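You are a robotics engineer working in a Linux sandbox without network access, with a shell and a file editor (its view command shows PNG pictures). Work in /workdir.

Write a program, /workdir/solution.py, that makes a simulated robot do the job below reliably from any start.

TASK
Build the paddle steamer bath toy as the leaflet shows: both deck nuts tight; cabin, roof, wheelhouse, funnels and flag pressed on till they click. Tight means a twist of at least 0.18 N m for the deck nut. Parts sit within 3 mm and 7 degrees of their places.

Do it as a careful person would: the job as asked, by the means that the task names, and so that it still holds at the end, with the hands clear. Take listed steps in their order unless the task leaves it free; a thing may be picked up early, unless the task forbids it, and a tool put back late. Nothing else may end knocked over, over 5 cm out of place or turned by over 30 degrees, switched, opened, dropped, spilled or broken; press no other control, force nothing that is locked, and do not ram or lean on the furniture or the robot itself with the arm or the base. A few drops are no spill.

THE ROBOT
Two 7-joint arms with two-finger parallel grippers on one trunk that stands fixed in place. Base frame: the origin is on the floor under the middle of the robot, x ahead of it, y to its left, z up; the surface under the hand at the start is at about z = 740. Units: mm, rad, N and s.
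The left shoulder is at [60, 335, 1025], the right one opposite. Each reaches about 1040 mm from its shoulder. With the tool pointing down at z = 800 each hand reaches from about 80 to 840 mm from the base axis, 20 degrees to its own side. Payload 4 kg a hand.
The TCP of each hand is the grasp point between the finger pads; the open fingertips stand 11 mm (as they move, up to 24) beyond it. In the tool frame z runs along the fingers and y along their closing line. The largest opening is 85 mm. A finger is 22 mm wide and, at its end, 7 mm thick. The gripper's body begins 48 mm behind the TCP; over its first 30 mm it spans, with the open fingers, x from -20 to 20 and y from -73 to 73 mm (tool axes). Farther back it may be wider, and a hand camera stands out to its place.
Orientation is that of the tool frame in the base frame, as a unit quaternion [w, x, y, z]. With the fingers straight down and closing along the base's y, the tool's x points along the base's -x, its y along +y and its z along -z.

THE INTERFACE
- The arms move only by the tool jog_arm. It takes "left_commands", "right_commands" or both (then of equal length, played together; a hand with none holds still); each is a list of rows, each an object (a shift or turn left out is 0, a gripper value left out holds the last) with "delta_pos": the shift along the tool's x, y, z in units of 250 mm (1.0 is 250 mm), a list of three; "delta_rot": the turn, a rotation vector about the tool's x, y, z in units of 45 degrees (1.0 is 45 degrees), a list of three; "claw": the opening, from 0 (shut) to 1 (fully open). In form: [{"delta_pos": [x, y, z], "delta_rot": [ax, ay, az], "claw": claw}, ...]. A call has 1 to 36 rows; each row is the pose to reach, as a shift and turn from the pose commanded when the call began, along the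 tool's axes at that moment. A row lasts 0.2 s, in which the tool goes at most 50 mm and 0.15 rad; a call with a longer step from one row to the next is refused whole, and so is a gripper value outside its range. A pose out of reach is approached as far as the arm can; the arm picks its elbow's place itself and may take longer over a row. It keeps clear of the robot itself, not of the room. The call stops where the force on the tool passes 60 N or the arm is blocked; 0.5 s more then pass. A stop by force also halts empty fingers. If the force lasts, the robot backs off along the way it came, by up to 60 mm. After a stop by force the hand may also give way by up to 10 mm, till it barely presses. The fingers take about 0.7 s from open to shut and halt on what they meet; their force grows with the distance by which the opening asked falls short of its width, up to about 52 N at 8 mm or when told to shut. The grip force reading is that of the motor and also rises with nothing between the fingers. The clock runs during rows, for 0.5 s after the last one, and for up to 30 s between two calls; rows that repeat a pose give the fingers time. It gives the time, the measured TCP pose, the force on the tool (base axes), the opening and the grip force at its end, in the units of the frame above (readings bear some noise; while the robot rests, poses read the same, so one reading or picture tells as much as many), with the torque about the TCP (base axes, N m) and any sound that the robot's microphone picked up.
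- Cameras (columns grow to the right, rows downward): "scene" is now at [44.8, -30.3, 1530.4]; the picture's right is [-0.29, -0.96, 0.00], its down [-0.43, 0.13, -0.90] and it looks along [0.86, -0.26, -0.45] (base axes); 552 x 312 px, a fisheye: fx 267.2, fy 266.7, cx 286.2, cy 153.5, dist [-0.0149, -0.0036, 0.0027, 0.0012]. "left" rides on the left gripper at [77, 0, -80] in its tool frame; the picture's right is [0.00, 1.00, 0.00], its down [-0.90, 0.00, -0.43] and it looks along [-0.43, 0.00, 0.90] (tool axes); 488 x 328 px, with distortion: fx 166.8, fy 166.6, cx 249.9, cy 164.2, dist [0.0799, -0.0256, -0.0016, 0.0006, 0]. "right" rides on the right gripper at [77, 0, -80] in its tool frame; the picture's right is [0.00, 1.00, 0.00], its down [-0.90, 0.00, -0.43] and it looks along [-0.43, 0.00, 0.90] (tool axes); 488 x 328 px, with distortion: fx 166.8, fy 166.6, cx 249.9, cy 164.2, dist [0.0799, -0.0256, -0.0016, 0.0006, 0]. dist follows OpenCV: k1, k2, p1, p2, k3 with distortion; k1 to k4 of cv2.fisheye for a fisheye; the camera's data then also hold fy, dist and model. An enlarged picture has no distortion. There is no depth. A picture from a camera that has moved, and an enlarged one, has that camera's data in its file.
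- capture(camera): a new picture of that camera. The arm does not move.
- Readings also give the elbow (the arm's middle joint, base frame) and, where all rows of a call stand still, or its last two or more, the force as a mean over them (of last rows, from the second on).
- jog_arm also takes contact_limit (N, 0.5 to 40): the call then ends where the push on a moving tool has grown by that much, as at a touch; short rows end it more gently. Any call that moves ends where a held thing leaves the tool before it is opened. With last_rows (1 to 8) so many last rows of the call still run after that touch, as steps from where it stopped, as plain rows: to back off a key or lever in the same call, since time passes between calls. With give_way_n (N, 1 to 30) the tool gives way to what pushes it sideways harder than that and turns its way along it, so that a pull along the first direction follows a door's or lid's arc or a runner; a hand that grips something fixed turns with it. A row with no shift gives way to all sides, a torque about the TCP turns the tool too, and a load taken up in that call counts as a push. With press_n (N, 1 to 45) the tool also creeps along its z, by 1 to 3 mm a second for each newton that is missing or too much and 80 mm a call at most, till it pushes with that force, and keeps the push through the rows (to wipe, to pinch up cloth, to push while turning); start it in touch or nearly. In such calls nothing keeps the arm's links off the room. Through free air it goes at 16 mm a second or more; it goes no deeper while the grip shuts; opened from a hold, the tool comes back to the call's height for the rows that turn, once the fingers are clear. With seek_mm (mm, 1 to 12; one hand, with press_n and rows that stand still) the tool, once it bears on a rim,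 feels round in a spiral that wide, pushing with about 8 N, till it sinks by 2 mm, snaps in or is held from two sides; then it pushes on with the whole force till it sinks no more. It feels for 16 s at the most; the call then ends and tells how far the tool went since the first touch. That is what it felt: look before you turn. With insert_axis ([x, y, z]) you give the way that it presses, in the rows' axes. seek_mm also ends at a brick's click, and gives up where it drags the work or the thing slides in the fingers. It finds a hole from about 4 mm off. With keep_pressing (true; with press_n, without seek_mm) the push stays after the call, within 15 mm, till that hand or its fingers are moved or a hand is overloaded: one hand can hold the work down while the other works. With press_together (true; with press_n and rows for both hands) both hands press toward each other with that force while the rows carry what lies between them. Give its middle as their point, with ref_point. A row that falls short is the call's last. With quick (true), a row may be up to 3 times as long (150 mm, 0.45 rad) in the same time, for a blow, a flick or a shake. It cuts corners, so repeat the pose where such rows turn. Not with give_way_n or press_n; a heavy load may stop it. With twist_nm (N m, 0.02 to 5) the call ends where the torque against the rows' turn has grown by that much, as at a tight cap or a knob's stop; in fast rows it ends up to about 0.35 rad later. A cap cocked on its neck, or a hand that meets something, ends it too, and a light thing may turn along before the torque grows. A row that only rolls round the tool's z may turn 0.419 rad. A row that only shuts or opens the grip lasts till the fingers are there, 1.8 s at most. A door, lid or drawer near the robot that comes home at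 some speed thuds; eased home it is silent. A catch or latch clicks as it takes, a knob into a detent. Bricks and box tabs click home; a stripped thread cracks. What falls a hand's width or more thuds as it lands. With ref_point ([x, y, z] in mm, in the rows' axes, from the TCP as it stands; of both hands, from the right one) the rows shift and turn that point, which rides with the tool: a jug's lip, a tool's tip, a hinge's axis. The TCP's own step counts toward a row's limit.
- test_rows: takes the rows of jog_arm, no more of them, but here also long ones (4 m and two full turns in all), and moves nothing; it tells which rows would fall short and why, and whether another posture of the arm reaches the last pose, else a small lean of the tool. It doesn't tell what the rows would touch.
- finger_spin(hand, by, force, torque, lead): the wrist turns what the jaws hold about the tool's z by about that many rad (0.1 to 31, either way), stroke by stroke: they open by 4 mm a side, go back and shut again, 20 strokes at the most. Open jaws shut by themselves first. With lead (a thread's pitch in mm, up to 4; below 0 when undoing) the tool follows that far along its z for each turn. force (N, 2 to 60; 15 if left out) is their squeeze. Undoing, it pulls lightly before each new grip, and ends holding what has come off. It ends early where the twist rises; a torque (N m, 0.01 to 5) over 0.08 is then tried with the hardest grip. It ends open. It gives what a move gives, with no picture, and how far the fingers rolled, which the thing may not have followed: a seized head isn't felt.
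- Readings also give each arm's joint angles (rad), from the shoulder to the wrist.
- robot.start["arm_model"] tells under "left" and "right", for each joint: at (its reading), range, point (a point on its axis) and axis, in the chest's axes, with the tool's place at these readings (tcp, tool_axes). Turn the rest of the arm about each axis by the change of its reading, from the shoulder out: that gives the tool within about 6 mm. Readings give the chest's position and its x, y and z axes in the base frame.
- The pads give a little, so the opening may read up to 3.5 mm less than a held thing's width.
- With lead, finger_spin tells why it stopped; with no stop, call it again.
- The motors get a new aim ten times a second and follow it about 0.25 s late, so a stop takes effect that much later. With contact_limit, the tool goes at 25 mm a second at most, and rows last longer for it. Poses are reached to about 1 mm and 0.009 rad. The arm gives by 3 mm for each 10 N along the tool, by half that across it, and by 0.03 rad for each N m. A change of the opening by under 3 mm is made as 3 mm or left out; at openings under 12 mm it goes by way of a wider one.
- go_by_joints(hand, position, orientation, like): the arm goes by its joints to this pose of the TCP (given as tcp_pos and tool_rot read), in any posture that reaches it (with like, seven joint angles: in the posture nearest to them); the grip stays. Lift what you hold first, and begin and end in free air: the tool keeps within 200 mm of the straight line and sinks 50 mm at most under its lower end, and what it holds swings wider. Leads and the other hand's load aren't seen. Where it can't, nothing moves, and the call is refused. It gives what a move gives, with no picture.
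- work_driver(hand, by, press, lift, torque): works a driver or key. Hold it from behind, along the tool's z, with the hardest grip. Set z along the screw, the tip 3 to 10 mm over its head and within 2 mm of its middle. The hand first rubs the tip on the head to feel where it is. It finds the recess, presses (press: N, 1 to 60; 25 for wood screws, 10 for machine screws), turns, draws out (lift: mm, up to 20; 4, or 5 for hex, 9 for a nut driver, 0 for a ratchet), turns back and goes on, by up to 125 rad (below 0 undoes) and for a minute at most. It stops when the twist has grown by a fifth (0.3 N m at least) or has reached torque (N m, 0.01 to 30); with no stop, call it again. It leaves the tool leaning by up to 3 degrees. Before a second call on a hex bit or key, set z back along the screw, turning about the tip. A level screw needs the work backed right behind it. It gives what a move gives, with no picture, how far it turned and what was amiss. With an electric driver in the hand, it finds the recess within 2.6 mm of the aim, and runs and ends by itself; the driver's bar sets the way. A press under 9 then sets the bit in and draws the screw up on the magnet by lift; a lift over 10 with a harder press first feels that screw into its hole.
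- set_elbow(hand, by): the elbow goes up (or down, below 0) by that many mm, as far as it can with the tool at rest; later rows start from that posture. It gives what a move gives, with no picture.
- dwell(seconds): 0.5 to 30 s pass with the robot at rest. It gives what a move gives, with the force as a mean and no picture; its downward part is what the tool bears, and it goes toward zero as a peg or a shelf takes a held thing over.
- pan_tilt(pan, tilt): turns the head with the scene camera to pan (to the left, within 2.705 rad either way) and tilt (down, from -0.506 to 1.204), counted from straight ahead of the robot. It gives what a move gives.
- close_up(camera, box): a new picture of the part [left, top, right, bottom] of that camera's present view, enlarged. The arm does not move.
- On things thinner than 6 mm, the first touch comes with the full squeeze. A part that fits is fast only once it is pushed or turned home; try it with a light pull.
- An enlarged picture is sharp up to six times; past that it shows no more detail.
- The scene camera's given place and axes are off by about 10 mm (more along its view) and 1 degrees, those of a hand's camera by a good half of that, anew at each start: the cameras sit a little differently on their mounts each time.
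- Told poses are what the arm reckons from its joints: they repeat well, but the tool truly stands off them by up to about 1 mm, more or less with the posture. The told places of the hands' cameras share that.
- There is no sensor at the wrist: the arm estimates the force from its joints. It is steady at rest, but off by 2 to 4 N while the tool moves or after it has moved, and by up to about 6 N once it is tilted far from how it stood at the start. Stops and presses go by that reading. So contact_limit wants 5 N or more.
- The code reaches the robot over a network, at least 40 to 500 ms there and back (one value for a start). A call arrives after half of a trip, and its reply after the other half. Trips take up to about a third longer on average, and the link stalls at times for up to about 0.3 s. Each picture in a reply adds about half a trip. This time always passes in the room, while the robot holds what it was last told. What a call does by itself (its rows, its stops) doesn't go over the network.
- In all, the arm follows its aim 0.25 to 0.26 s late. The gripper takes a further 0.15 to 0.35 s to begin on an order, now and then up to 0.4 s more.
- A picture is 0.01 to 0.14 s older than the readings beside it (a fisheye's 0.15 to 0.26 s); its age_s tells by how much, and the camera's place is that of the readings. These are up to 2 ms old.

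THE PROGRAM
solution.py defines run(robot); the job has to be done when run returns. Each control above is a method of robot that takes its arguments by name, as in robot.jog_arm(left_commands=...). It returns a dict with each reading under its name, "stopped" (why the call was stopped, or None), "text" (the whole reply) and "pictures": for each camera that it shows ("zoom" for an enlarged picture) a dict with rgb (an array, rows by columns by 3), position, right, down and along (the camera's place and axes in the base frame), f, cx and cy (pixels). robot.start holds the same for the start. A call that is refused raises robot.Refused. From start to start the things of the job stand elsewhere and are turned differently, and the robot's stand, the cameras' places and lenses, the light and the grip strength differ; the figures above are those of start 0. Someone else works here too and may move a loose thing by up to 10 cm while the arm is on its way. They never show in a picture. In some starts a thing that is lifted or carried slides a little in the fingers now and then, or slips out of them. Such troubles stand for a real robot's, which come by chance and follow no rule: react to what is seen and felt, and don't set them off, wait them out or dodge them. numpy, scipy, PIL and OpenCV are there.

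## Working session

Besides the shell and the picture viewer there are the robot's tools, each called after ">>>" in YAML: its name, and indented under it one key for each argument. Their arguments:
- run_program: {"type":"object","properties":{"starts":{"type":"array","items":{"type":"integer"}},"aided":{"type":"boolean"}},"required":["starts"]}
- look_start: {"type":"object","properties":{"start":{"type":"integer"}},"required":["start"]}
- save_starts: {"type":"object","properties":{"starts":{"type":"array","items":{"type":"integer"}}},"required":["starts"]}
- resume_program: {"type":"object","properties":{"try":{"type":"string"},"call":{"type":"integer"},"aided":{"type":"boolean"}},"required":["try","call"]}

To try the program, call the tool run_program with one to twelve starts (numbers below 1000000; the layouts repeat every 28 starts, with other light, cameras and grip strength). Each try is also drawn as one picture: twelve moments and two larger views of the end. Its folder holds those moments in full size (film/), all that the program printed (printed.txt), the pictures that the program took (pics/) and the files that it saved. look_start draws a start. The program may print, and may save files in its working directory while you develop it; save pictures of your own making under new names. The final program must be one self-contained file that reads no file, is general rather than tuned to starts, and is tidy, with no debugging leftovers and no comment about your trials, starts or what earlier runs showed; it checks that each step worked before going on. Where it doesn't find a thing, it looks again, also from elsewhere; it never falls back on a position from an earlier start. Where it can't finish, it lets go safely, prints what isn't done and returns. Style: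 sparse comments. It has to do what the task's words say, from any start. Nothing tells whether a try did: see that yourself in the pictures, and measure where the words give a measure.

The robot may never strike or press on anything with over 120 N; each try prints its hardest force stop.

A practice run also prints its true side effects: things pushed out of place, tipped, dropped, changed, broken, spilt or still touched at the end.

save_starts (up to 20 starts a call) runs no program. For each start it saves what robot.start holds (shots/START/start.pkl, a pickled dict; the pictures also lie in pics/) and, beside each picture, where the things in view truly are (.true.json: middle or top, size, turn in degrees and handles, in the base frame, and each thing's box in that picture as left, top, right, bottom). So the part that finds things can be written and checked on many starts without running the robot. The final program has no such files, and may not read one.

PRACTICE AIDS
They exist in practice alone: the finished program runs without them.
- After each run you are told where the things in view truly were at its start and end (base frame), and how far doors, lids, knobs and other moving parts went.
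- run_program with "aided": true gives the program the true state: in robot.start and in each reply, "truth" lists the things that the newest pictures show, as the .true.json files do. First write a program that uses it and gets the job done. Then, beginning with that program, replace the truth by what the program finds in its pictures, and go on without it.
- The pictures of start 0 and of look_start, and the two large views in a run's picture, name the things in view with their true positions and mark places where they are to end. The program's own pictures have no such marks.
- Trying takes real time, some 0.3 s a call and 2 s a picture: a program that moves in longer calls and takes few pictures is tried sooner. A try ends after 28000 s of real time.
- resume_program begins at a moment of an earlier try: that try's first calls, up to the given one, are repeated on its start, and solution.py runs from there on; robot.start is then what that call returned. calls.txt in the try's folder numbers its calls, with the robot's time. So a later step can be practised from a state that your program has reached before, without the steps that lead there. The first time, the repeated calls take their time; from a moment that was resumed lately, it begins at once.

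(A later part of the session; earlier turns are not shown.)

```bash
cd /workdir && cat src/b_parts.py
```

```text
# ---------------------------------------------------------------- the kit (x runs from bow to stern)

def inset(outline, by):
    ahead = unit(np.roll(outline, -1, 0) - outline)[:, ::-1] * [-1, 1]
    behind = np.roll(ahead, 1, 0)
    return outline + (ahead + behind) * by / (1 + np.sum(ahead * behind, 1, keepdims=True))


def walls(bottom, top, height, thickness):
    ribs = np.stack([level(bottom, 0), level(inset(bottom, thickness), 0),
                     level(top, height), level(inset(top, thickness), height)], 1)
    return [np.vstack(pair) for pair in zip(ribs, np.roll(ribs, -1, 0))]


def on_side(azimuth, distance, loop):
    return apply(rz(azimuth) @ shift(0, -distance) @ rx(90), loop)


HALF_PLAN = np.array([(-125, 16), (-100, 32), (-65, 45), (110, 45), (130, 35), (140, 16)], float)
PLAN = np.vstack([[(-140, 0)], HALF_PLAN * [1, -1], HALF_PLAN[::-1]])
STUDS = (-72, 102)


def hull_model():
    keel = PLAN * [0.83, 0.86]
    red = [np.vstack([level(keel, 0), level(keel + (PLAN - keel) / 7, 6)]), rod(7.4, 24, 40, 149)]
    for wall in walls(keel, PLAN, 42, 4.1):
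        if np.ptp(wall[:, 0]) < 100:
            red.append(wall)
            continue
        fore, aft = wall[wall[:, 0] < 0], wall[wall[:, 0] > 0]
        notch = [fore * [0, 1, 1] + [x, 0, 0] for x in (25.5, 34.5)]
        sill = [np.vstack([rib[:2], rib[:2] + (rib[2:] - rib[:2]) * 29 / 42]) for rib in notch]
        red += [np.vstack([fore, notch[0]]), np.vstack([aft, notch[1]]), np.vstack(sill)]
    for s in (1, -1):
        red += [box(-56.5, 10.5, 18.4 * s, 21.5 * s, 1, 14), box(-23 + 30.4 * s, -23 + 33.5 * s, -21.5, 21.5, 1, 14)]
    red += [rod(6.1, 1, 42, x) for x in STUDS]
    studs = [("white", lathe([(4.1, 42), (4.1, 57.5), (3, 60)], x)) for x in STUDS]
    return Model([("red", p) for p in red] + studs, [("red", ring(4.65, 40, 149))], 3)


def tray(name, colour, fixtures):
    turns = np.radians([90 * corner + step for corner in range(4) for step in (1, 30, 60, 89)])
    circle = np.c_[np.cos(turns), np.sin(turns)]
    outline = np.sign(circle) * [127, 102] + 18 * circle
    model = Model([(colour, np.vstack([level(inset(outline, 2), 0), level(outline, 11)]))], spacing=5)
    model.sharp[:] = False
    rim = [(colour, p) for p in walls(outline, outline, 11, 4)]
    return Kind(name, model, yaws=30, obstacle=Model(rim + [(None, p) for p in fixtures], spacing=3))


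def pinch(centre, width, depth, frames=(np.eye(4),), cost=0.0, final=True):
    """Grasps across the y of each frame, from all round, with the fingertips depth beyond centre.

    Only a final grasp may put the part in its place.
    """
    back = shift(0, 0, depth - tip(width))
    return [Grasp(shift(*centre) @ frame @ ry(tilt) @ rx(180) @ rz(flip) @ back, width, cost, final)
            for frame in frames for tilt in range(0, 360, 10) for flip in (0, 180)]


class Kind:
    """A sort of thing. turns leave it unchanged; each of downs may point down when it rests."""

    def __init__(self, name, model, turns=(np.eye(4),), downs=((0, 0, -1),), grasps=(), yaws=180, obstacle=None):
        self.name, self.model, self.turns, self.grasps, self.yaws = name, model, np.array(turns), grasps, yaws
        self.obstacle = obstacle or model
        self.paint = model.solids[0][0]
        self.rests = []
        for down in downs:
            rest = twist(np.r_[0, 0, 0, Rotation.align_vectors([[0, 0, -1]], [down])[0].as_rotvec()])
            self.rests.append(shift(*-apply(rest, model.centre)[:2], -apply(rest, model.corners)[:, 2].min()) @ rest)

    def resting_poses(self, step):
        """The different ways to rest at the origin, step degrees apart."""
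        poses = []
        for rest in self.rests:
            alike = np.sum((rest @ self.turns @ inv(rest))[:, 2, 2] > 0.999)
            span = 360 / alike if alike < 8 else step
            poses += [rz(yaw) @ rest for yaw in np.arange(0, span - 1e-6, step) if abs(wrap(yaw)) <= self.yaws]
        return poses

    def steady(self, rest):
        corners = apply(rest, self.model.corners)
        return np.ptp(corners[corners[:, 2] < 0.6, :2], axis=0).max() > 0.4 * corners[:, 2].max()

    def settled(self, pose, floor):
        """The resting pose closest to pose."""
        ups = np.vstack([(rest @ self.turns)[:, 2, :3] for rest in self.rests]) @ pose[:3, :3].T
        up, centre = ups[np.argmax(ups[:, 2])], apply(pose, self.model.centre)
        pose = twist(np.r_[centre, unit(np.cross(up, [0, 0, 1])) * np.arccos(min(up[2], 1))]) @ shift(*-centre) @ pose
        return shift(z=floor - apply(pose, self.model.corners)[:, 2].min()) @ pose

    def matched(self, pose, other):
        """Like nearest, but a round part is spun to match exactly."""
        pose = self.nearest(pose, other)
        return pose @ rz(heading((inv(pose) @ other)[:3, 0])) if len(self.turns) >= len(ROUND) else pose

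    def nearest(self, pose, other):
        """Of the poses that look like pose, the one turned least from other."""
        alike = pose @ self.turns
        return alike[np.argmax(np.sum(alike[:, :3, :3] * other[:3, :3], (1, 2)))]


Grasp = collections.namedtuple("Grasp", "tool width cost final")
TRAY_FLOOR = 4
ROUND = [rz(a) for a in range(0, 360, 15)]
ACROSS = ROUND[:12]
HALF_TURN = [rz(0), rz(180)]
END_OR_SIDE = [(0, 0, -1), (1, 0, 0), (0, 0, 1)]
ANY_FACE = [(0, 0, -1), (0, 1, 0), (1, 0, 0), (0, 0, 1)]

GREEN_TRAY = tray("green tray", "tray", [
    rod(7, 1, 18, 40, -88), rod(7, 1, 40, -98, -86), rod(3, 1, 18, -45, -30), rod(4, 1, 11, -108, -34)])
GREY_TRAY = tray("grey tray", "grey", [box(x - 10, x + 10, y - 2, y + 2, 1, 10) for x in (-12, 102) for y in (-77, -43)])
LEAFLET = Kind("leaflet", Model([
    ("white", apply(ry(30), box(0, 3, -210, 210, 3, 110))),
    (None, np.array([(x, y, z) for y in (-208, 208) for x, z in ((2, 0), (195, 0), (155, 265), (195, 265))], float))], spacing=6),
    yaws=30)

HULL = Kind("hull", hull_model(), grasps=[
    g for s in (1, -1) for g in pinch((6, 41.5 * s, 32), 4, 10, [rx(-8.5 * s)])])
BALLAST = Kind(
    "ballast block", Model([("grey", box(-30, 30, -18, 18, -13, 13))]),
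    HALF_TURN + [rx(180), ry(180)], ANY_FACE[:3],
    pinch((0, 0, 0), 36, 2) + pinch((0, 0, 0), 60, 2, [rz(90)], 1, False) + pinch((0, 0, 0), 26, 2, [rx(90)], 1, False))
AXLE = Kind(
    "paddle wheel axle", Model([("yellow", rod(29, 48, 67)), ("yellow", rod(29, -67, -48)),
                                ("white", rod(4, -69, 69)), ("white", rod(8, -24, 24))]),
    ROUND + [turn @ rx(180) for turn in ROUND], [(1, 0, 0), (0, 0, -1)], pinch((0, 0, 0), 16, 10, ACROSS))
DECK = Kind(
    "deck", Model([("cream", np.vstack([level(PLAN, 3.5), level(PLAN, 4)])), ("cream", box(-31, 61, -22, 22, 3.6, 16)),
                   ("cream", rod(7.6, 3.6, 20, -111)), (None, np.vstack([level(inset(PLAN, 0.3), z) for z in (0, 3.2)]))],
                  [("cream", ring(4.4, 4, x)) for x in STUDS] + [("cream", ring(4.6, 20, -111))], 3),
    grasps=pinch((15, 0, 10), 44, 4.5) + pinch((-15, 0, 10), 44, 4.5, cost=1))
NUT = Kind(
    "deck nut", Model([("blue", lathe([(13.45, 0), (13.45, 12.2), (10.9, 16.5)]))], [("blue", ring(4.5, 0)[::-1])], 1.5),
    ROUND, END_OR_SIDE, pinch((0, 0, 7), 27, 4, ACROSS))
CABIN = Kind(
    "cabin", Model([("white", box(-50.1, 50.1, -26.1, 26.1, 0, 30, 1.4)), ("white", box(-46.2, 46.2, -22.2, 22.2, 2, 36, 0.5))],
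                   [("yellow", on_side(a, 26.4, ring(5, 0, x, 18, 16))) for a in (0, 180) for x in (-33, -11, 11, 33)]),
    HALF_TURN, ANY_FACE,
    pinch((0, 0, 16), 52, 6) + pinch((30, 0, 16), 52, 6, cost=1) + pinch((-30, 0, 16), 52, 6, cost=1)
    + pinch((0, 0, 16.3), 57.7, 3.6, [rx(20), rx(-20)], 3, False))
ROOF = Kind(
    "cabin roof", Model([("blue", box(-50, 50, -25.9, 25.9, 0, 11, 1.2)), ("blue", box(-44.6, -23.4, -12, 12, 2, 19))]
                        + [("blue", lathe([(8, 2), (8, 19.5), (7, 21)], x)) for x in (2, 34)]),
    downs=[(0, 0, -1), (0, 0, 1)],
    grasps=pinch((0, 0, 6), 52, 4.5) + pinch((25, 0, 6), 52, 4.5, cost=1) + pinch((-25, 0, 6), 52, 4.5, cost=1)
    + pinch((2, 0, 16), 16, 3.5, ACROSS[::3], 2))
WHEELHOUSE = Kind(
    "wheelhouse", Model([("yellow", box(-14, 14, -16, 16, 0, 26, 1.3))],
                        [("yellow", on_side(a + b, d, level([(-w, 13), (w, 13), (w, 22), (-w, 22)], 0.2)))
                         for a, d, w in ((0, 16, 10), (90, 14, 12)) for b in (0, 180)], 1.5),
    HALF_TURN, ANY_FACE,
    pinch((0, 0, 13), 32, 6) + pinch((0, 0, 13), 28, 6, [rz(90)]) + pinch((0, 0, 13), 26, 6, [rx(90)], 1, False)
    + pinch((0, 0, 13), 39, 6, [rz(15), rz(-15)], 3, False) + pinch((0, 0, 13), 36, 6, [rz(75), rz(105)], 3, False))
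FUNNEL = Kind(
    "funnel", Model([("red", rod(11.4, 0, 35)), ("dark", rod(12.15, 35, 44))],
                    [("dark", ring(8.4, 44)), ("red", ring(8.4, 0)[::-1])], 1.5),
    ROUND, END_OR_SIDE, pinch((0, 0, 22), 23, 7, ACROSS) + pinch((0, 0, 33), 24, 7, ACROSS, 0.5))
MAST = Kind(
    "mast", Model([("white", rod(6.2, 15, 60.2)), ("white", lathe([(4.1, 60.2), (4.1, 81.6), (3.4, 82.6)])),
                   ("white", lathe([(3.1, 82.6), (3.1, 97), (2.4, 98)])), ("white", lathe([(3.3, 0), (4.1, 1), (4.1, 15)]))], spacing=1.5),
    ROUND, END_OR_SIDE[:2], pinch((0, 0, 48), 12, 5, ACROSS))
BASKET = Kind(
    "lookout basket", Model([("red", lathe([(11.2, 0), (12.1, 14)]))], [("red", ring(10.15, 14)), ("red", ring(4.5, 0)[::-1])], 1.5),
    ROUND, END_OR_SIDE, pinch((0, 0, 7), 24, 4.5, ACROSS))
FLAG = Kind(
    "flag", Model([("green", lathe([(6.15, 0), (6.15, 19.1), (4.15, 22)])),
                   ("green", np.array([(x, y, z) for y in (1, -1) for x, z in ((5, 4), (5, 20), (26, 12))], float))], spacing=1.2),
    downs=[(0, 0, -1), (0.2, 0.98, 0), (0.2, -0.98, 0)],
    grasps=pinch((0, 0, 12), 12, 6) + [g for s in (1, -1) for g in pinch((9.6, -2 * s, 12), 32, 5.7, [rz(-11.5 * s)], 1)])
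RUDDER = Kind(
    "rudder", Model([("yellow", lathe([(7.25, 0), (7.25, 14.1), (4.9, 16.1)])), ("yellow", lathe([(2.9, -18), (4.05, -16.7), (4.05, 1)])),
                     ("yellow", box(9.6, 29.9, -1.8, 1.8, -33.8, 2, 0.6)), ("yellow", box(4, 16, -1.8, 1.8, 0.5, 7, 0.3))], spacing=1.5),
    downs=[(0, 0, -1), (0.18, 0.98, 0), (0.18, -0.98, 0)],
    grasps=pinch((0, 0, 8), 14, 5) + [g for s in (1, -1) for g in pinch((11.1, -2 * s, 3), 37, 6.5, [rz(-10.5 * s)], 1)])

# entry: how far above its place a part first meets its host. swing: how far it may be set on askew and turned afterwards.
Step = collections.namedtuple("Step", "kind place host entry fastening swing", defaults=(None, 0))
STEPS = [
    Step(BALLAST, shift(-23, 0, 19), HULL, 8),
    Step(AXLE, shift(30, 0, 33) @ rx(90), HULL, 13),
    Step(DECK, shift(0, 0, 42), HULL, 18),
    Step(NUT, shift(STUDS[1], 0, 46), HULL, 14, "screw"),
    Step(NUT, shift(STUDS[0], 0, 46), HULL, 14, "screw"),
    Step(CABIN, shift(15, 0, 46), DECK, 12, "click"),
    Step(ROOF, shift(15, 0, 76), CABIN, 6, "click"),
    Step(WHEELHOUSE, shift(-19, 0, 87), ROOF, 8, "click"),
    Step(FUNNEL, shift(17, 0, 87), ROOF, 10, "click"),
    Step(FUNNEL, shift(49, 0, 87), ROOF, 10, "click"),
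    Step(MAST, shift(-111, 0, 47), DECK, 15),
    Step(BASKET, shift(-111, 0, 107.2), MAST, 38),
    Step(FLAG, shift(-111, 0, 129.6), MAST, 15.4, "click", 180),
    Step(RUDDER, shift(149, 0, 40), HULL, 18, None, 60),
]
```

```bash
cd /workdir && cat src/c_vision.py
```

```text
# ---------------------------------------------------------------- measuring in pictures

def colour_map(rgb, name):
    """How well each pixel (0 to 1) suits a paint."""
    r, g, b = np.moveaxis(rgb, -1, 0)
    top = np.maximum(np.maximum(r, g), b)
    scale = top + 20
    spread = (top - np.minimum(np.minimum(r, g), b)) / scale
    if name == "red":
        return ramp((r - np.maximum(g, b)) / scale, 0.10, 0.26) * ramp((g - b) / (np.abs(r - b) + 1), 0.45, 0.3)
    if name == "blue":
        return ramp((b - r) / scale, 0.12, 0.3) * ramp((b - g) / scale, 0.0, 0.08)
    if name == "yellow":
        return ramp((np.minimum(r, g) - b) / scale, 0.2, 0.34) * ramp((r - g) / scale, -0.05, 0.0)
    if name == "green":
        lead = g - np.maximum(r, b)
        return ramp(lead / np.sqrt(scale), 2.9, 4.0)
    if name == "tray":
        return ramp((g - r) / scale, 0.09, 0.17) * ramp((g - b) / scale, 0.0, 0.06)
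    if name == "cream":
        return ramp((r - b) / scale, 0.04, 0.1) * ramp((r - g) / scale, -0.015, 0.01) * ramp((r - g) / scale, 0.22, 0.14) * ramp(top, 70, 120)
    if name == "white":
        return ramp(spread, 0.14, 0.07) * ramp((g - (r + b) / 2) / scale, 0.06, 0.03) * ramp(top, 80, 150)
    if name == "grey":
        return ramp(spread, 0.2, 0.1) * ramp((g - (r + b) / 2) / scale, 0.06, 0.02) * ramp(top, 210, 160)
    return ramp(spread, 0.3, 0.15) * ramp(top, 130, 80)


class View:
    """An undistorted picture and the pose of its camera."""

    def __init__(self, picture, mount=np.eye(4), gains=1.0):
        axes = Rotation.from_matrix(np.c_[picture["right"], picture["down"], picture["along"]])
        self.told = twist(np.r_[picture["position"], axes.as_rotvec()])
        self.pose = self.told @ mount
        self.f = picture["f"]
        self.middle = np.array([picture["cx"], picture["cy"]])
        self.rgb = cv2.GaussianBlur((picture["rgb"] * gains).astype(np.float32), (0, 0), 0.7)
        self.lab = cv2.cvtColor(np.minimum(self.rgb / 255, 1), cv2.COLOR_RGB2Lab)
        self.size = np.array(self.rgb.shape[1::-1])
        self.blockers = []
        self._maps = {}

    def colour(self, name):
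        if name not in self._maps:
            self._maps[name] = colour_map(self.rgb, name).astype(np.float32)
        return self._maps[name]

    def local(self, points):
        return (points - self.pose[:3, 3]) @ self.pose[:3, :3]

    def project(self, points):
        p = self.local(points)
        return p[..., :2] / np.maximum(p[..., 2:], 1.0) * self.f + self.middle

    def on_level(self, pixels, z):
        flat = (np.asarray(pixels, float) - self.middle) / self.f
        rays = flat @ self.pose[:3, :2].T + self.pose[:3, 2]
        return self.pose[:3, 3] + rays * (z - self.pose[2, 3]) / np.minimum(rays[..., 2:], -1e-3)

    def edges(self, model, pose, most=1500):
        """A model's edge samples: their indices, whether they are outlines, their pixels and outward normals."""
        eye = self.pose[:3, 3]
        i, outline = model.edges_seen(apply(inv(pose), eye), most)
        points = apply(pose, model.points[i])
        across = np.cross(model.tangents[i] @ pose[:3, :3].T, unit(eye - points))
        outward = np.where(model.is_mark[i, None], model.n2[i], model.n1[i] + model.n2[i]) @ pose[:3, :3].T
        across *= np.sign(np.sum(across * outward, 1, keepdims=True) + 1e-9)
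        keep = norm(across, axis=1) > 0.3
        return i[keep], outline[keep], self.project(points[keep]), unit((across[keep] @ self.pose[:3, :3])[:, :2])

    def covered(self, things):
        mask = np.zeros(self.rgb.shape[:2], np.uint8)
        for model, pose in [*self.blockers, *things]:
            for colour, corners in model.solids:
                corners = apply(pose, corners)
                if colour not in ("tray", "grey") and self.local(corners)[:, 2].min() > 10:
                    cv2.fillConvexPoly(mask, cv2.convexHull(self.project(corners).round().astype(np.int32)), 1)
        return cv2.dilate(mask, np.ones((3, 3)))

    def shows(self, points, others=(), border=4):
        pixels = self.project(points)
        seen = ((pixels > border) & (pixels < self.size - 1 - border)).all(1)
        for model, pose in [*self.blockers, *others]:
            back = inv(pose)
            eye, p = apply(back, self.pose[:3, 3]), apply(back, points)
            near = seen & (norm(np.cross(model.centre - eye, unit(p - eye)), axis=1) < model.radius + 1)
            if near.any():
                seen[near] = ~model.hides(p[near], eye + 30 * unit(p[near] - eye), 0.6)
        return seen


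def sample(image, pixels):
    pixels = pixels.astype(np.float32)
    return cv2.remap(image, pixels[..., 0], pixels[..., 1], cv2.INTER_LINEAR, borderMode=cv2.BORDER_REPLICATE)


class Edges:
    """For each model edge that a view should show, the picture's edge within reach (mm) of it."""

    def __init__(self, view, model, pose, reach, others=()):
        self.view = view
        self.index, outline, pixels, self.normals = view.edges(model, pose)
        seen = view.shows(apply(pose, model.points[self.index]), others)
        self.index, self.normals, self.outline = self.index[seen], self.normals[seen], outline[seen]
        self.points, self.count, self.share = model.points[self.index], seen.sum(), seen.mean()
        if self.count:
            self.mm = np.median(view.local(apply(pose, self.points))[:, 2]) / view.f
            self._search(pixels[seen], model.colours[self.index], max(reach / self.mm, 2.0))

    def _search(self, pixels, colours, reach):
        step = max(1.0, reach / 24)
        n = int(np.ceil(reach / step)) + 3
        offsets = np.arange(-n, n + 1) * step
        lines = pixels[:, None] + offsets[None, :, None] * self.normals[:, None]
        along = (self.normals[:, ::-1] * [1, -1])[:, None]
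        lab = sum(sample(self.view.lab, lines + k * along) for k in (-1.5, 0, 1.5)) / 3
        paint = np.zeros(lines.shape[:2], np.float32)
        for name in set(colours):
            paint[colours == name] = sample(self.view.colour(name), lines[colours == name])
        slope = norm(lab[:, 2:] - lab[:, :-2], axis=2)
        before, here, after = slope[:, 1:-3], slope[:, 2:-2], slope[:, 3:-1]
        inside, outside = (paint[:, :-6] + paint[:, 1:-5]) / 2, (paint[:, 5:-1] + paint[:, 6:]) / 2
        suits = np.where(self.outline[:, None], 0.2 + 0.3 * inside + 0.5 * np.maximum(inside - outside, -0.2),
                         0.1 + 0.3 * np.minimum(inside, outside))
        strength = here ** 2 / (here ** 2 + 25) * (0.7 + 0.3 * ramp(here, 5, 40)) * suits * ((here >= before) & (here > after))
        offsets = offsets[3:-3]
        best = (np.arange(len(pixels)), np.argmax(strength * np.exp(-0.7 * (offsets / reach) ** 2), axis=1))
        fine = 0.5 * (after - before)[best] / np.maximum((2 * here - before - after)[best], 1e-6)
        self.pixels = pixels + self.normals * (offsets[best[1]] + step * np.clip(fine, -0.5, 0.5))[:, None]
        self.weights, self.paint = strength[best], inside[best]

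    def errors(self, pose, swell):
        """Misfits in pixels, and how they grow as the points move."""
        p = self.view.local(apply(pose, self.points))
        flat = p[:, :2] / p[:, 2:]
        misfit = np.sum((flat * self.view.f + self.view.middle - self.pixels) * self.normals, 1)
        gradient = np.c_[self.normals, -np.sum(flat * self.normals, 1)] * self.view.f / p[:, 2:]
        return misfit + self.outline * swell / self.mm, gradient @ self.view.pose[:3, :3].T


class Fit:
    """A pose fitted to views. slack: how far (mm, degrees) it may leave the guess, along and about the axes of pivot."""

    def __init__(self, model, guess, views, slack, reach=6.0, others=(), pivot=None):
        pivot = shift(*apply(guess, model.centre)) if pivot is None else pivot
        start = inv(pivot) @ guess
        # The seventh unknown is how far glare has swollen the outline.
        slack = np.r_[slack[:3], np.radians(slack[3:]), 0.1]
        change = np.zeros(7)
        self.pose, self.score, self.share = guess, 0.0, 0.0
        for span in np.r_[reach, np.geomspace(reach, 0.8, 2 + int(np.log2(reach)))]:
            found = [e for e in (Edges(v, model, self.pose, span, others) for v in views) if e.count]
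            if not found:
                return
            for soft in (0.5, 0.3, 0.2, 0.15):
                normal, pull = np.diag(slack ** -2.0), change * slack ** -2.0
                for edges in found:
                    misfit, gradient = edges.errors(self.pose, change[6])
                    gradient = gradient @ pivot[:3, :3]
                    arms = apply(twist(change) @ start, edges.points) - change[:3]
                    jacobian = np.c_[gradient, np.cross(arms, gradient), edges.outline / edges.mm]
                    scale = max(soft * span / edges.mm, 0.6)
                    weights = edges.weights / (1 + (misfit / scale / 1.5) ** 2) ** 2 / scale ** 2 * min(1, 100 / edges.count)
                    normal += jacobian.T @ (jacobian * weights[:, None])
                    pull += jacobian.T @ (misfit * weights)
                change = change - np.linalg.solve(normal, pull)
                self.pose = pivot @ twist(change) @ start
        agree = [(np.abs(e.errors(self.pose, change[6])[0]) < max(1.0, 0.35 / e.mm)) * ramp(e.weights, 0.02, 0.12)
                 * (0.3 + 0.7 * e.paint) for e in found]
        self.share = max(e.share for e in found)
        self.score = np.concatenate(agree).mean()
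        self.change = change * [1, 1, 1, 57.3, 57.3, 57.3, 1]  # DEV


def stitch(pictures, f):
    """One picture from enlarged ones that a camera took without moving."""
    low = np.min([[-p["cx"] / p["f"], -p["cy"] / p["f"]] for p in pictures], 0)
    high = np.max([(np.array(p["rgb"].shape[1::-1]) - [p["cx"], p["cy"]]) / p["f"] for p in pictures], 0)
    size = tuple(((high - low) * f).astype(int))
    total = np.zeros((*size[::-1], 4), np.float32)
    for p in pictures:
        k = f / p["f"]
        rows, columns = (np.minimum(np.arange(n), np.arange(n)[::-1]) for n in p["rgb"].shape[:2])
        warp = np.c_[k * np.eye(2), -low * f - k * np.array([p["cx"], p["cy"]])]
        rgb = cv2.warpAffine(p["rgb"], warp, size, flags=cv2.INTER_CUBIC).astype(np.float32)
        weight = cv2.warpAffine(np.minimum.outer(rows, columns).astype(np.float32), warp, size)[..., None]
        both = (weight[..., 0] > 2) & (total[..., 3] > 2)
        if both.any():
            rgb *= np.median(total[both, :3] / total[both, 3:] / (rgb[both] + 0.5), 0)
        total += np.dstack([rgb * weight, weight])
    return dict(pictures[0], rgb=total[..., :3] / (total[..., 3:] + 1e-6), f=f, cx=-low[0] * f, cy=-low[1] * f)


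class Window:
    """A shrunk patch of a view, in which a model's edges are slid about to find where they match."""

    def __init__(self, view, hidden, pixel, shrink, slide, radius):
        self.view, self.pixel, self.shrink, self.slide = view, pixel, shrink, int(slide / shrink) + 1
        self.half = self.slide + int(1.5 * radius / shrink) + 3
        lab = self._cut(view.lab)
        self.slopes = [cv2.Sobel(lab, -1, 1, 0) / 4, cv2.Sobel(lab, -1, 0, 1) / 4]
        self.hidden = self._cut(hidden.astype(np.float32))
        self.paint = functools.cache(lambda colour: self._cut(view.colour(colour)))
        self.response = functools.cache(self._response)

    def _cut(self, image):
        side = 2 * self.half + 1
        whole = int(round(side * self.shrink))
        patch = cv2.warpAffine(image, np.c_[np.eye(2), (whole - 1) / 2 - self.pixel], (whole, whole))
        return cv2.resize(patch, (side, side), interpolation=cv2.INTER_AREA)

    def _response(self, colour, outline, sector):
        c, s = np.cos(sector * np.pi / 8), np.sin(sector * np.pi / 8)
        across = np.sum((c * self.slopes[0] + s * self.slopes[1]) ** 2, 2)
        total = np.sum(self.slopes[0] ** 2 + self.slopes[1] ** 2, 2)
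        inside, outside = (np.roll(self.paint(colour), (round(k * s), round(k * c)), (0, 1)) for k in (1.9, -1.9))
        suits = 0.1 + 0.4 * inside + 0.5 * np.maximum(inside - outside, -0.2) if outline else 0.4 * np.minimum(inside, outside)
        response = (across ** 2 / (total + 25) / (total + 0.1) * suits).astype(np.float32)
        response = 0.8 * cv2.dilate(response, np.ones((3, 3))) + 0.2 * response
        return response + (0.15 - response) * self.hidden

    def match(self, model, pose):
        """The best score for the pose when it is slid about, and the pose there."""
        i, outline, pixels, normals = self.view.edges(model, pose, 120)
        side = 2 * self.slide + 1
        corners = np.clip(((pixels - self.pixel) / self.shrink).round().astype(int) + self.half - self.slide,
                          0, 2 * (self.half - self.slide))
        sectors = np.round(np.arctan2(normals[:, 1], normals[:, 0]) * 8 / np.pi).astype(int) % 16
        scores = sum(self.response(colour, edge, sector)[v:v + side, u:u + side]
                     for colour, edge, sector, (u, v) in zip(model.colours[i], outline, sectors, corners))
        _, score, _, place = cv2.minMaxLoc(scores)
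        centre = apply(pose, model.centre)
        moved = self.view.on_level(self.view.project(centre) + (np.array(place) - self.slide) * self.shrink, centre[2])
        return score / np.sum(np.where(outline, 1, 0.4)), shift(*moved - centre) @ pose


def search(view, kind, region, floor, others=()):
    """The best fit for a thing that rests with its middle in region (x0, x1, y0, y1), or None."""
    model = kind.model
    grain = np.clip(model.radius / 22, 0.9, 4.0)
    poses = kind.resting_poses(np.clip(np.degrees(3 * grain / model.radius), 4, 10))
    hidden = view.covered(others)
    height = floor(np.zeros(3)) + min(rest[2] @ np.r_[model.centre, 1] for rest in poses)
    grid = np.stack(np.meshgrid(*map(np.arange, view.size)), -1)
    painted = cv2.morphologyEx(((view.colour(kind.paint) > 0.5) & (hidden == 0)).astype(np.uint8), cv2.MORPH_OPEN, np.ones((2, 2)))
    painted[painted > 0] = within(view.on_level(grid[painted > 0], height), region, model.radius)
    count, labels = cv2.connectedComponents(cv2.morphologyEx(painted, cv2.MORPH_CLOSE, np.ones((5, 5))))
    sizes = np.sort(np.ptp(model.solids[0][1], axis=0))
    matches = []
    for label in 1 + np.argsort(-np.bincount(labels.ravel())[1:])[:6]:
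        pixels = grid[labels == label]
        mm = view.local(view.on_level(pixels.mean(0), height))[2] / view.f
        if len(pixels) * mm ** 2 < 0.3 * sizes[1] * sizes[2] * (0.5 if sizes[2] > 60 else 1):
            continue
        radius = model.radius / mm
        slide = np.minimum(np.abs(np.ptp(pixels, axis=0) / 2 - 0.6 * radius) + 0.6 * radius, 400)
        steps = np.ceil(slide / max(0.1 * view.f, 0.9 * radius)).astype(int)
        for cell in np.ndindex(*steps):
            pixel = (pixels.min(0) + pixels.max(0)) / 2 + slide * ((2 * np.array(cell) + 1) / steps - 1)
            window = Window(view, hidden, pixel, grain / mm, np.max(slide / steps), radius)
            for rest in poses:
                x, y, _ = view.on_level(pixel, floor(np.zeros(3)) + rest[2] @ np.r_[model.centre, 1])
                matches.append(window.match(model, shift(x, y, floor(np.array([x, y, 0]))) @ rest))
    chosen = []
    for score, pose in sorted(matches, key=lambda m: -m[0]):
        centre = apply(pose, model.centre)
        if len(chosen) < 6 and score > 0.2 and within(centre, region) and all(
                norm(centre - apply(p, model.centre)) > 0.4 * model.radius or turn_between(kind.nearest(pose, p), p) > 25 for p in chosen):
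            chosen.append(pose)
    fits = [Fit(model, pose, [view], (10, 10, 1, 2, 2, 10), 2.5 * grain, others) for pose in chosen]
    return max(fits, key=lambda fit: fit.score * ramp(fit.share, 0, 0.7), default=None)


def within(points, region, margin=0.0):
    x, y = points[..., 0], points[..., 1]
    return (x > region[0] - margin) & (x < region[1] + margin) & (y > region[2] - margin) & (y < region[3] + margin)
```

```bash
cd /workdir && cat src/d_robot.py src/e_plan.py
```

```text
# ---------------------------------------------------------------- the robot

HAND_CAMERA = shift(77, 0, -80) @ ry(-25.6) @ rz(90)
UPPER_ARM, FOREARM, HAND = 420.8, 314.4, 309.5
JOINT_LIMITS = np.array([3.054, 2.199, 3.054, 2.53, 3.054, 2.042, 3.054])
WIDE_OPEN = 85


class Setback(Exception):
    """Something didn't work out. Looking again and retrying may help."""


class Link:
    """The robot and its latest readings."""

    def __init__(self, robot):
        self.robot, self.state, self.heard = robot, dict(robot.start), ""

    def __call__(self, control, **arguments):
        try:
            reply = getattr(self.robot, control)(**arguments)
        except self.robot.Refused as refusal:
            raise Setback(f"{control} was refused: {refusal}") from refusal
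        self.state.update(reply)
        self.heard += reply["text"]
        return reply


class Camera:
    def __init__(self, link, name):
        self.link, self.name, self.lens = link, name, link.state["pictures"][name]
        self.mount, self.gains = np.eye(4), np.ones(3)

    def picture(self, middle, half):
        size = np.array(self.lens["rgb"].shape[1::-1])
        middle = np.clip(middle, half + 0.5, size - half - 0.5)
        return self.link("close_up", camera=self.name, box=np.r_[middle - half, middle + half].tolist())["pictures"]["zoom"]

    def view(self, picture):
        return View(picture, self.mount, self.gains)

    def balance(self, views, white):
        """Sets the colour gains from points that are white."""
        colours = np.vstack([sample(v.rgb, v.project(white)[None])[0][v.shows(white)] for v in views])
        if len(colours) > 20:
            tint = np.median(colours / (colours.mean(1, keepdims=True) + 1e-3), 0)
            self.gains = self.gains / np.clip(tint, 0.8, 1.25)


def spins(axis, angles):
    i, j = (axis + 1) % 3, (axis + 2) % 3
    matrices = np.zeros((*angles.shape, 3, 3))
    matrices[..., axis, axis] = 1
    matrices[..., i, i] = matrices[..., j, j] = np.cos(angles)
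    matrices[..., j, i], matrices[..., i, j] = np.sin(angles), -np.sin(angles)
    return matrices


class Arm:
    def __init__(self, link, name):
        self.link, self.name, self.side = link, name, 1 if name == "left" else -1
        self.shoulder = np.array([60, 330 * self.side, 1025])
        self.parking = shift(250, 520 * self.side, 1000) @ rz(30 * self.side) @ rx(180)
        self.camera = Camera(link, name)
        self.part = self.hold = None

    def read(self, name):
        return np.array(self.link.state[f"{self.name}_{name}"], float)

    @property
    def tool(self):
        return twist(np.r_[self.read("tcp_pos"), Rotation.from_quat(np.roll(self.read("tool_rot"), -1)).as_rotvec()])

    @property
    def opening(self):
        return float(self.read("opening"))

    def postures(self, tools):
        """For each tool pose: how awkward it is (inf when out of reach), and the best joint angles."""
        wrist = tools[:, :3, 3] - HAND * tools[:, :3, 2] - self.shoulder
        span = np.clip(norm(wrist, axis=1, keepdims=True), 200, 734)
        ahead = unit(wrist)
        up = unit([0, 0, 1] - ahead * ahead[:, 2:])
        along = (UPPER_ARM ** 2 - FOREARM ** 2 + span ** 2) / (2 * span)
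        swivel = np.radians(np.arange(-20, 71, 15))[:, None, None]
        elbow = ahead * along + np.sqrt(UPPER_ARM ** 2 - along ** 2) * (
            up * np.cos(swivel) + np.cross(up, ahead) * self.side * np.sin(swivel))
        q1, q2 = np.arctan2(elbow[..., 1], elbow[..., 0]), np.arccos(elbow[..., 2] / UPPER_ARM)
        frame = spins(2, q1) @ spins(1, q2)
        forearm = ((ahead * span - elbow)[..., None, :] @ frame)[..., 0, :]
        q3, q4 = np.arctan2(forearm[..., 1], forearm[..., 0]), np.arccos(forearm[..., 2] / FOREARM)
        rest = np.swapaxes(frame @ spins(2, q3) @ spins(1, q4), -1, -2) @ (tools[:, :3, :3] * [-1, -1, 1])
        q5, q6 = np.arctan2(rest[..., 1, 2], rest[..., 0, 2]), np.arccos(np.clip(rest[..., 2, 2], -1, 1))
        q7 = np.arctan2(rest[..., 2, 1], -rest[..., 2, 0])
        joints = np.stack([-self.side * q1, q2, self.side * q3, q4, self.side * q5, q6, self.side * q7], -1)
        room = JOINT_LIMITS - np.abs(joints)
        cost = (0.7 * (swivel[..., 0] - 0.2) ** 2 + 5 * np.sum(np.maximum(0.6 - room, 0) ** 2, -1) + 0.1 * q5 ** 2
                + 1.5 * ramp(q4, 0.6, 0.2) ** 2 + 1.5 * ramp(q6, 0.5, 0.1))
        cost[(room.min(-1) < 0.12) | (q4 < 0.2)] = np.inf
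        return cost.min(0), joints[cost.argmin(0), np.arange(len(tools))]

    def within_reach(self, tool):
        wrist = tool[:3, 3] - HAND * tool[:3, 2] - self.shoulder
        excess = max(0, norm(wrist[:2]) - np.sqrt(max(731.7 ** 2 - wrist[2] ** 2, 0)))
        return shift(*-excess * unit(wrist[:2])) @ tool

    def drawn_back(self, tool):
        """The same attitude, high up and at an easy distance."""
        wrist = tool[:3, 3] - HAND * tool[:3, 2] - self.shoulder
        return shift(*unit(wrist[:2]) * min(0, 430 - norm(wrist[:2])), 1020 - tool[2, 3]) @ tool

    def _chart(self, tool):
        """Place, lean and spin. The spin jumps only where the last joint can't pass."""
        swing = unit(np.cross([0, 0, -1], tool[:3, 2])) * np.radians(180 - lean(tool))
        facing = heading(tool[:3, 3] - HAND * tool[:3, 2] - self.shoulder)
        spin = heading(twist(np.r_[0, 0, 0, -swing])[:3, :3] @ tool[:3, 0])
        return np.r_[tool[:3, 3], swing, facing + wrap(spin - facing)]

    def path(self, *stops, pace=45.0):
        """Rows through the stops, easing into and out of each."""
        poses = []
        for start, end in zip(stops, stops[1:]):
            a, b = self._chart(start), self._chart(end)
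            if turn_between(start, end) < 12 and norm(b[:3] - a[:3]) < 120:
                b[6] = a[6] + wrap(b[6] - a[6])
            count = int(1.6 * max(norm(b[:3] - a[:3]) / pace, (norm(b[3:6] - a[3:6]) + np.radians(abs(b[6] - a[6]))) / 0.148)) + 1
            for share in (1 - np.cos(np.arange(1, count + 1) * np.pi / count)) / 2:
                c = a + (b - a) * share
                poses.append(twist(c) @ rz(c[6]) @ rx(180))
        return poses

    def _rows(self, origin, poses, opening=None):
        claw = {} if opening is None else {"claw": float(np.clip(opening / WIDE_OPEN, 0, 1))}
        changes = [untwist(inv(origin) @ pose) for pose in poses]
        return {f"{self.name}_commands": [
            {"delta_pos": (c[:3] / 250).tolist(), "delta_rot": (c[3:] * 4 / np.pi).tolist(), **claw} for c in changes]}

    def can_follow(self, poses):
        poses = poses[::-(1 + len(poses) // 36)][::-1]
        return "fall short" not in self.link("test_rows", **self._rows(self.tool, poses))["text"]

    def jog(self, poses, opening=None, **options):
        """Moves through the poses and tells why it stopped early, if it did."""
        origin = self.tool
        for i in range(0, len(poses), 36):
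            stopped = self.link("jog_arm", **self._rows(origin, poses[i:i + 36], opening), **options)["stopped"]
            if stopped:
                return stopped
            origin = poses[i:i + 36][-1]
        return None

    def glide(self, *stops, opening=None, pace=45.0):
        stopped = self.jog(self.path(self.tool, *stops, pace=pace) + [stops[-1]] * 2, opening)
        if stopped:
            raise Setback(f"the {self.name} arm was stopped: {stopped}")

    def rise(self, by, opening=None):
        self.glide(shift(z=by) @ self.tool, opening=opening, pace=20)

    def feel(self, way, force):
        """Moves along way till it meets that much force, and tells how far it got."""
        start, count = self.tool, int(min(norm(way) / 2.5, 33)) + 1
        self.jog([shift(*np.multiply(way, min(i, count) / count)) @ start for i in range(1, count + 2)], contact_limit=force)
        return (self.tool - start)[:3, 3] @ unit(np.array(way, float))

    def grip(self, opening):
        self.jog([self.tool] * 2, opening)

    def swing_to(self, tool):
        self.link("go_by_joints", hand=self.name, position=tool[:3, 3].tolist(), like=self.postures(tool[None])[1][0].tolist(),
                  orientation=np.roll(Rotation.from_matrix(tool[:3, :3]).as_quat(), 1).tolist())

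    def look(self, points, margin=8.0):
        """A view that frames the points."""
        lens = self.camera.lens
        local = apply(inv(self.tool @ HAND_CAMERA @ self.camera.mount), points)
        local = np.vstack([local + [s * margin, s * margin, 0] for s in (1, -1)])
        flat = np.clip(local[:, :2] / np.maximum(local[:, 2:], 1), [-1.35, -0.95], [1.35, 0.95])
        matrix = np.array([[lens["f"], 0, lens["cx"]], [0, lens["fy"], lens["cy"]], [0, 0, 1]])
        pixels = cv2.projectPoints(level(flat, 1), np.zeros(3), np.zeros(3), matrix, np.array(lens["dist"], float))[0][:, 0]
        size = np.array(lens["rgb"].shape[1::-1])
        half = size / 2 * np.clip(np.max(np.ptp(pixels, axis=0) / size), 1 / 6, 0.99)
        view = self.camera.view(self.camera.picture((pixels.min(0) + pixels.max(0)) / 2, half))
        view.tool = view.told @ inv(HAND_CAMERA)
        view.blockers = [(gripper(int(np.clip(self.opening, 0, WIDE_OPEN))), view.tool)]
        return view


# ---------------------------------------------------------------- what lies where, and how to move it

HOVER = 50


class Part:
    def __init__(self, kind):
        self.kind, self.pose, self.failed_grasps = kind, None, []

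    @property
    def centre(self):
        return apply(self.pose, self.kind.model.centre)

    @property
    def corners(self):
        return apply(self.pose, self.kind.model.corners)


class Bench:
    def __init__(self):
        self.top, self.front = 740.0, 480.0
        self.leaflet, self.boat = Part(LEAFLET), Part(HULL)
        self.trays = [Part(GREEN_TRAY), Part(GREY_TRAY)]
        self.loose = [Part(step.kind) for step in sorted(STEPS, key=lambda step: -step.kind.model.radius)]
        self.built = [(HULL, np.eye(4))]

    def floor(self, point):
        inside = any(within(apply(inv(t.pose), point), (-143, 143, -118, 118)) for t in self.trays if t.pose is not None)
        return self.top + TRAY_FLOOR * inside

    def things(self, *without):
        return [(p.kind.obstacle, p.pose) for p in [self.leaflet, self.boat, *self.trays, *self.loose]
                if p.pose is not None and p not in without]

    def cloud(self, *without):
        return np.vstack([apply(pose, model.cloud) for model, pose in self.things(*without)] + [np.zeros((1, 3))])

    def attach(self, part, place):
        self.loose.remove(part)
        self.built.append((part.kind, place))
        solids = [(colour, apply(at, p)) for kind, at in self.built for colour, p in kind.model.solids]
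        marks = [(colour, apply(at, p)) for kind, at in self.built for colour, p in kind.model.marks]
        self.boat.kind = Kind("boat", Model(solids, marks, 3))

    def place_of(self, kind):
        return next(place for built, place in self.built if built is kind)

    def berths(self, left, right):
        """Places for the hull where both arms can work on it, each with its cost."""
        footprint = np.vstack([HULL.model.cloud[::12], box(1, 59, -69, 69, 0, 1), box(149, 180, -12, 12, 0, 1)])
        scenery = KDTree(self.cloud(self.boat, *self.loose)[:, :2])
        parts = KDTree(self.cloud(self.boat, self.leaflet, *self.trays)[:, :2])
        middle = np.mean([tray.pose[1, 3] for tray in self.trays])
        berths = []
        for x, y, yaw in itertools.product(range(75, 200, 15), range(-130, 131, 10), range(-150, -74, 15)):
            pose = shift(self.front + x, middle + y, self.boat.pose[2, 3]) @ rz(yaw)
            outline = apply(pose, footprint)[:, :2]
            spots = apply(pose, [(x, 0, 0) for x in (*STUDS, -111, 15)])
            far_left, far_right = (norm((spots - arm.shoulder)[:, :2], axis=1) for arm in (left, right))
            if outline[:, 0].min() < self.front + 5 or np.minimum(far_left, far_right).max() > 690:
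                continue
            gaps = scenery.query(outline, distance_upper_bound=60)[0].min(), parts.query(outline, distance_upper_bound=60)[0].min()
            if min(gaps) > 10:
                berths.append((pose, ramp(far_right, 640, 780) @ [1, 2, 1, 2] + ramp(far_left[3], 640, 780) + ((yaw + 120) / 45) ** 2
                               + ramp(gaps[0], 25, 10) + 3 * ramp(gaps[1], 55, 10) + 1.5 * ramp(spots[:, 0].min() - self.front, 110, 50)))
        return sorted(berths, key=lambda berth: berth[1])[:60]

    def free_spots(self, part, arms):
        """A few roomy places to put a part down for a new grasp, each with its cost."""
        grid = level(np.array(list(itertools.product(np.arange(self.front + 70, 760, 10), range(-450, 451, 10)))), 0)
        cloud = self.cloud(part)
        room = KDTree(cloud[:, :2]).query(grid[:, :2])[0] - part.kind.model.radius
        elbow_room = KDTree(cloud[cloud[:, 2] > self.top + 25, :2]).query(grid[:, :2])[0]
        cost = np.where(room > 5, 2 * ramp(room, 30, 5) + 1.5 * ramp(elbow_room, 130, 30) + ramp(grid[:, 0] - self.front, 130, 70), np.inf)
        far = [norm((grid - arm.shoulder)[:, :2], axis=1) for arm in arms]
        spots = []
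        for reach in (np.maximum(*far), far[1], far[1], far[0]):
            best = np.argmin(cost + 3 * ramp(reach, 600, 850))
            if np.isfinite(cost[best]):
                spots.append((shift(*grid[best, :2], self.floor(grid[best])), cost[best]))
                cost[norm(grid - grid[best], axis=1) < 70] = np.inf
        return spots


Move = collections.namedtuple("Move", "cost arm grasp target opening release")


class Planner:
    """Chooses the arm, the grasp and the target for moving one part."""

    def __init__(self, bench, arms, part):
        self.bench, self.arms, self.part, self.kind = bench, arms, part, part.kind
        self.cloud = bench.cloud(part)
        self.tools, self.widths, self.costs, self.finals = map(np.array, zip(*self.kind.grasps))
        self.rooms = {}

    def effort(self, arm, tools, widths, floor):
        """Cost of tool poses as far as the arm and the surface go."""
        cost = np.full(len(tools), np.inf)
        fine = np.zeros(len(tools), bool)
        for width in set(widths):
            corners = gripper(width + 6).corners
            heights = tools[widths == width, 2, :3] @ corners.T - np.where(corners[:, 2] < -30, 6, 0.1)
            fine[widths == width] = heights.min(1) + (tools[:, 2, 3] - floor)[widths == width] > 0
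        fine &= (tools[:, 2, 2] < 0.05) & (np.abs(tools[:, 2, 1]) < 0.5)
        if fine.any():
            tools, again = np.unique(tools[fine].round(4) + 0.0, axis=0, return_inverse=True)
            strain = np.maximum(arm.postures(tools)[0], arm.postures(shift(z=HOVER) @ tools)[0])
            slant = 1.2 * np.arccos(-tools[:, 2, 2]) + 1.5 * np.maximum(-tools[:, 2, 0], 0) + 4 * np.abs(tools[:, 2, 1])
            cost[fine] = (strain + slant)[again.ravel()]
        return cost

    def room(self, tool, width):
        """Cost of having things close by the fingers, and the opening that suits."""
        key = (width, *tool.round(3).ravel())
        if key not in self.rooms:
            shut = gripper(width + 1).clearance(tool, self.cloud, 5)
            free, opening = 0, width
            for gap in (7, 4.5, 2.5):
                if shut > 0.5 and free < min(gap, 4):
                    wider = min(width + 2 * gap, WIDE_OPEN)
                    free, opening = max((free, opening), (gripper(wider).clearance(tool, self.cloud, min(gap, 5)), wider))
            self.rooms[key] = (4 * ramp(free, 5, 0.5) ** 2 if free > 0.5 else np.inf), opening
        return self.rooms[key]

    @functools.cache
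    def encloses(self, index):
        return gripper(self.widths[index] + 4).clearance(self.tools[index], self.kind.model.cloud, 1) > 0.6

    def options(self, source, targets, final):
        """Rows of (least cost, arm, grasp, target, turn), cheapest first."""
        poses, extras = map(np.array, zip(*targets))
        floors = np.array([self.bench.floor(apply(pose, self.kind.model.centre)) for pose in [*poses, source]])
        rows = [np.zeros((0, 5))]
        for a, arm in enumerate(self.arms):
            picks = source @ self.tools
            cost = self.effort(arm, picks, self.widths, floors[-1]) + np.where(self.finals | (not final), self.costs, np.inf)
            for known, extra in [(arm.tool, -0.4)] + [(tool, 3) for tool in self.part.failed_grasps]:
                cost += extra * ((np.sum(picks[:, :3, :3] * known[:3, :3], (1, 2)) > 2.97) & (norm((picks - known)[:, :2, 3], axis=1) < 15))
            usable = [g for g in np.argsort(cost) if np.isfinite(cost[g]) and self.encloses(g)]
            g, t, k = (i.ravel() for i in np.meshgrid(np.array(usable[:150], int), range(len(poses)), range(len(self.kind.turns))))
            total = cost[g] + extras[t] + self.effort(arm, poses[t] @ self.kind.turns[k] @ self.tools[g], self.widths[g], floors[t])
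            rows.append(np.c_[total, np.full(len(g), a), g, t, k][np.isfinite(total)])
        rows = np.vstack(rows)
        return rows[np.argsort(rows[:, 0])]

    def best(self, source, targets, final=True, onward=lambda index: 0, limit=np.inf):
        move = None
        for least, *indices in self.options(source, targets, final):
            if least >= limit:
                break
            a, g, t, k = map(int, indices)
            grasp, target = self.kind.grasps[g], targets[t][0] @ self.kind.turns[k]
            tight, opening = self.room(source @ grasp.tool, grasp.width)
            if least + tight < limit and least + tight + onward(t) < limit:
                cramped, release = self.room(target @ grasp.tool, grasp.width)
                if least + tight + cramped + onward(t) < limit:
                    limit = least + tight + cramped + onward(t)
                    move = Move(limit, self.arms[a], grasp, target, opening, release)
        return move

    def towards(self, targets):
        """The next move on the way to one of the targets, and whether it gets there."""
        direct = self.best(self.part.pose, targets)
        if direct and direct.cost < 7:
            return direct, True
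        stages = [(spot @ rest, 3 + cost) for spot, cost in self.bench.free_spots(self.part, self.arms)
                  for rest in self.kind.resting_poses(45) if self.kind.steady(rest)]

        @functools.cache
        def onward(index):
            move = self.best(stages[index][0], targets)
            return move.cost if move else 20 + lean(stages[index][0] @ inv(targets[0][0])) / 10

        staged = self.best(self.part.pose, stages, False, onward, direct.cost if direct else np.inf)
        if not (staged or direct):
            raise Setback(f"there is no clear grasp on the {self.kind.name}")
        return staged or direct, not staged
```

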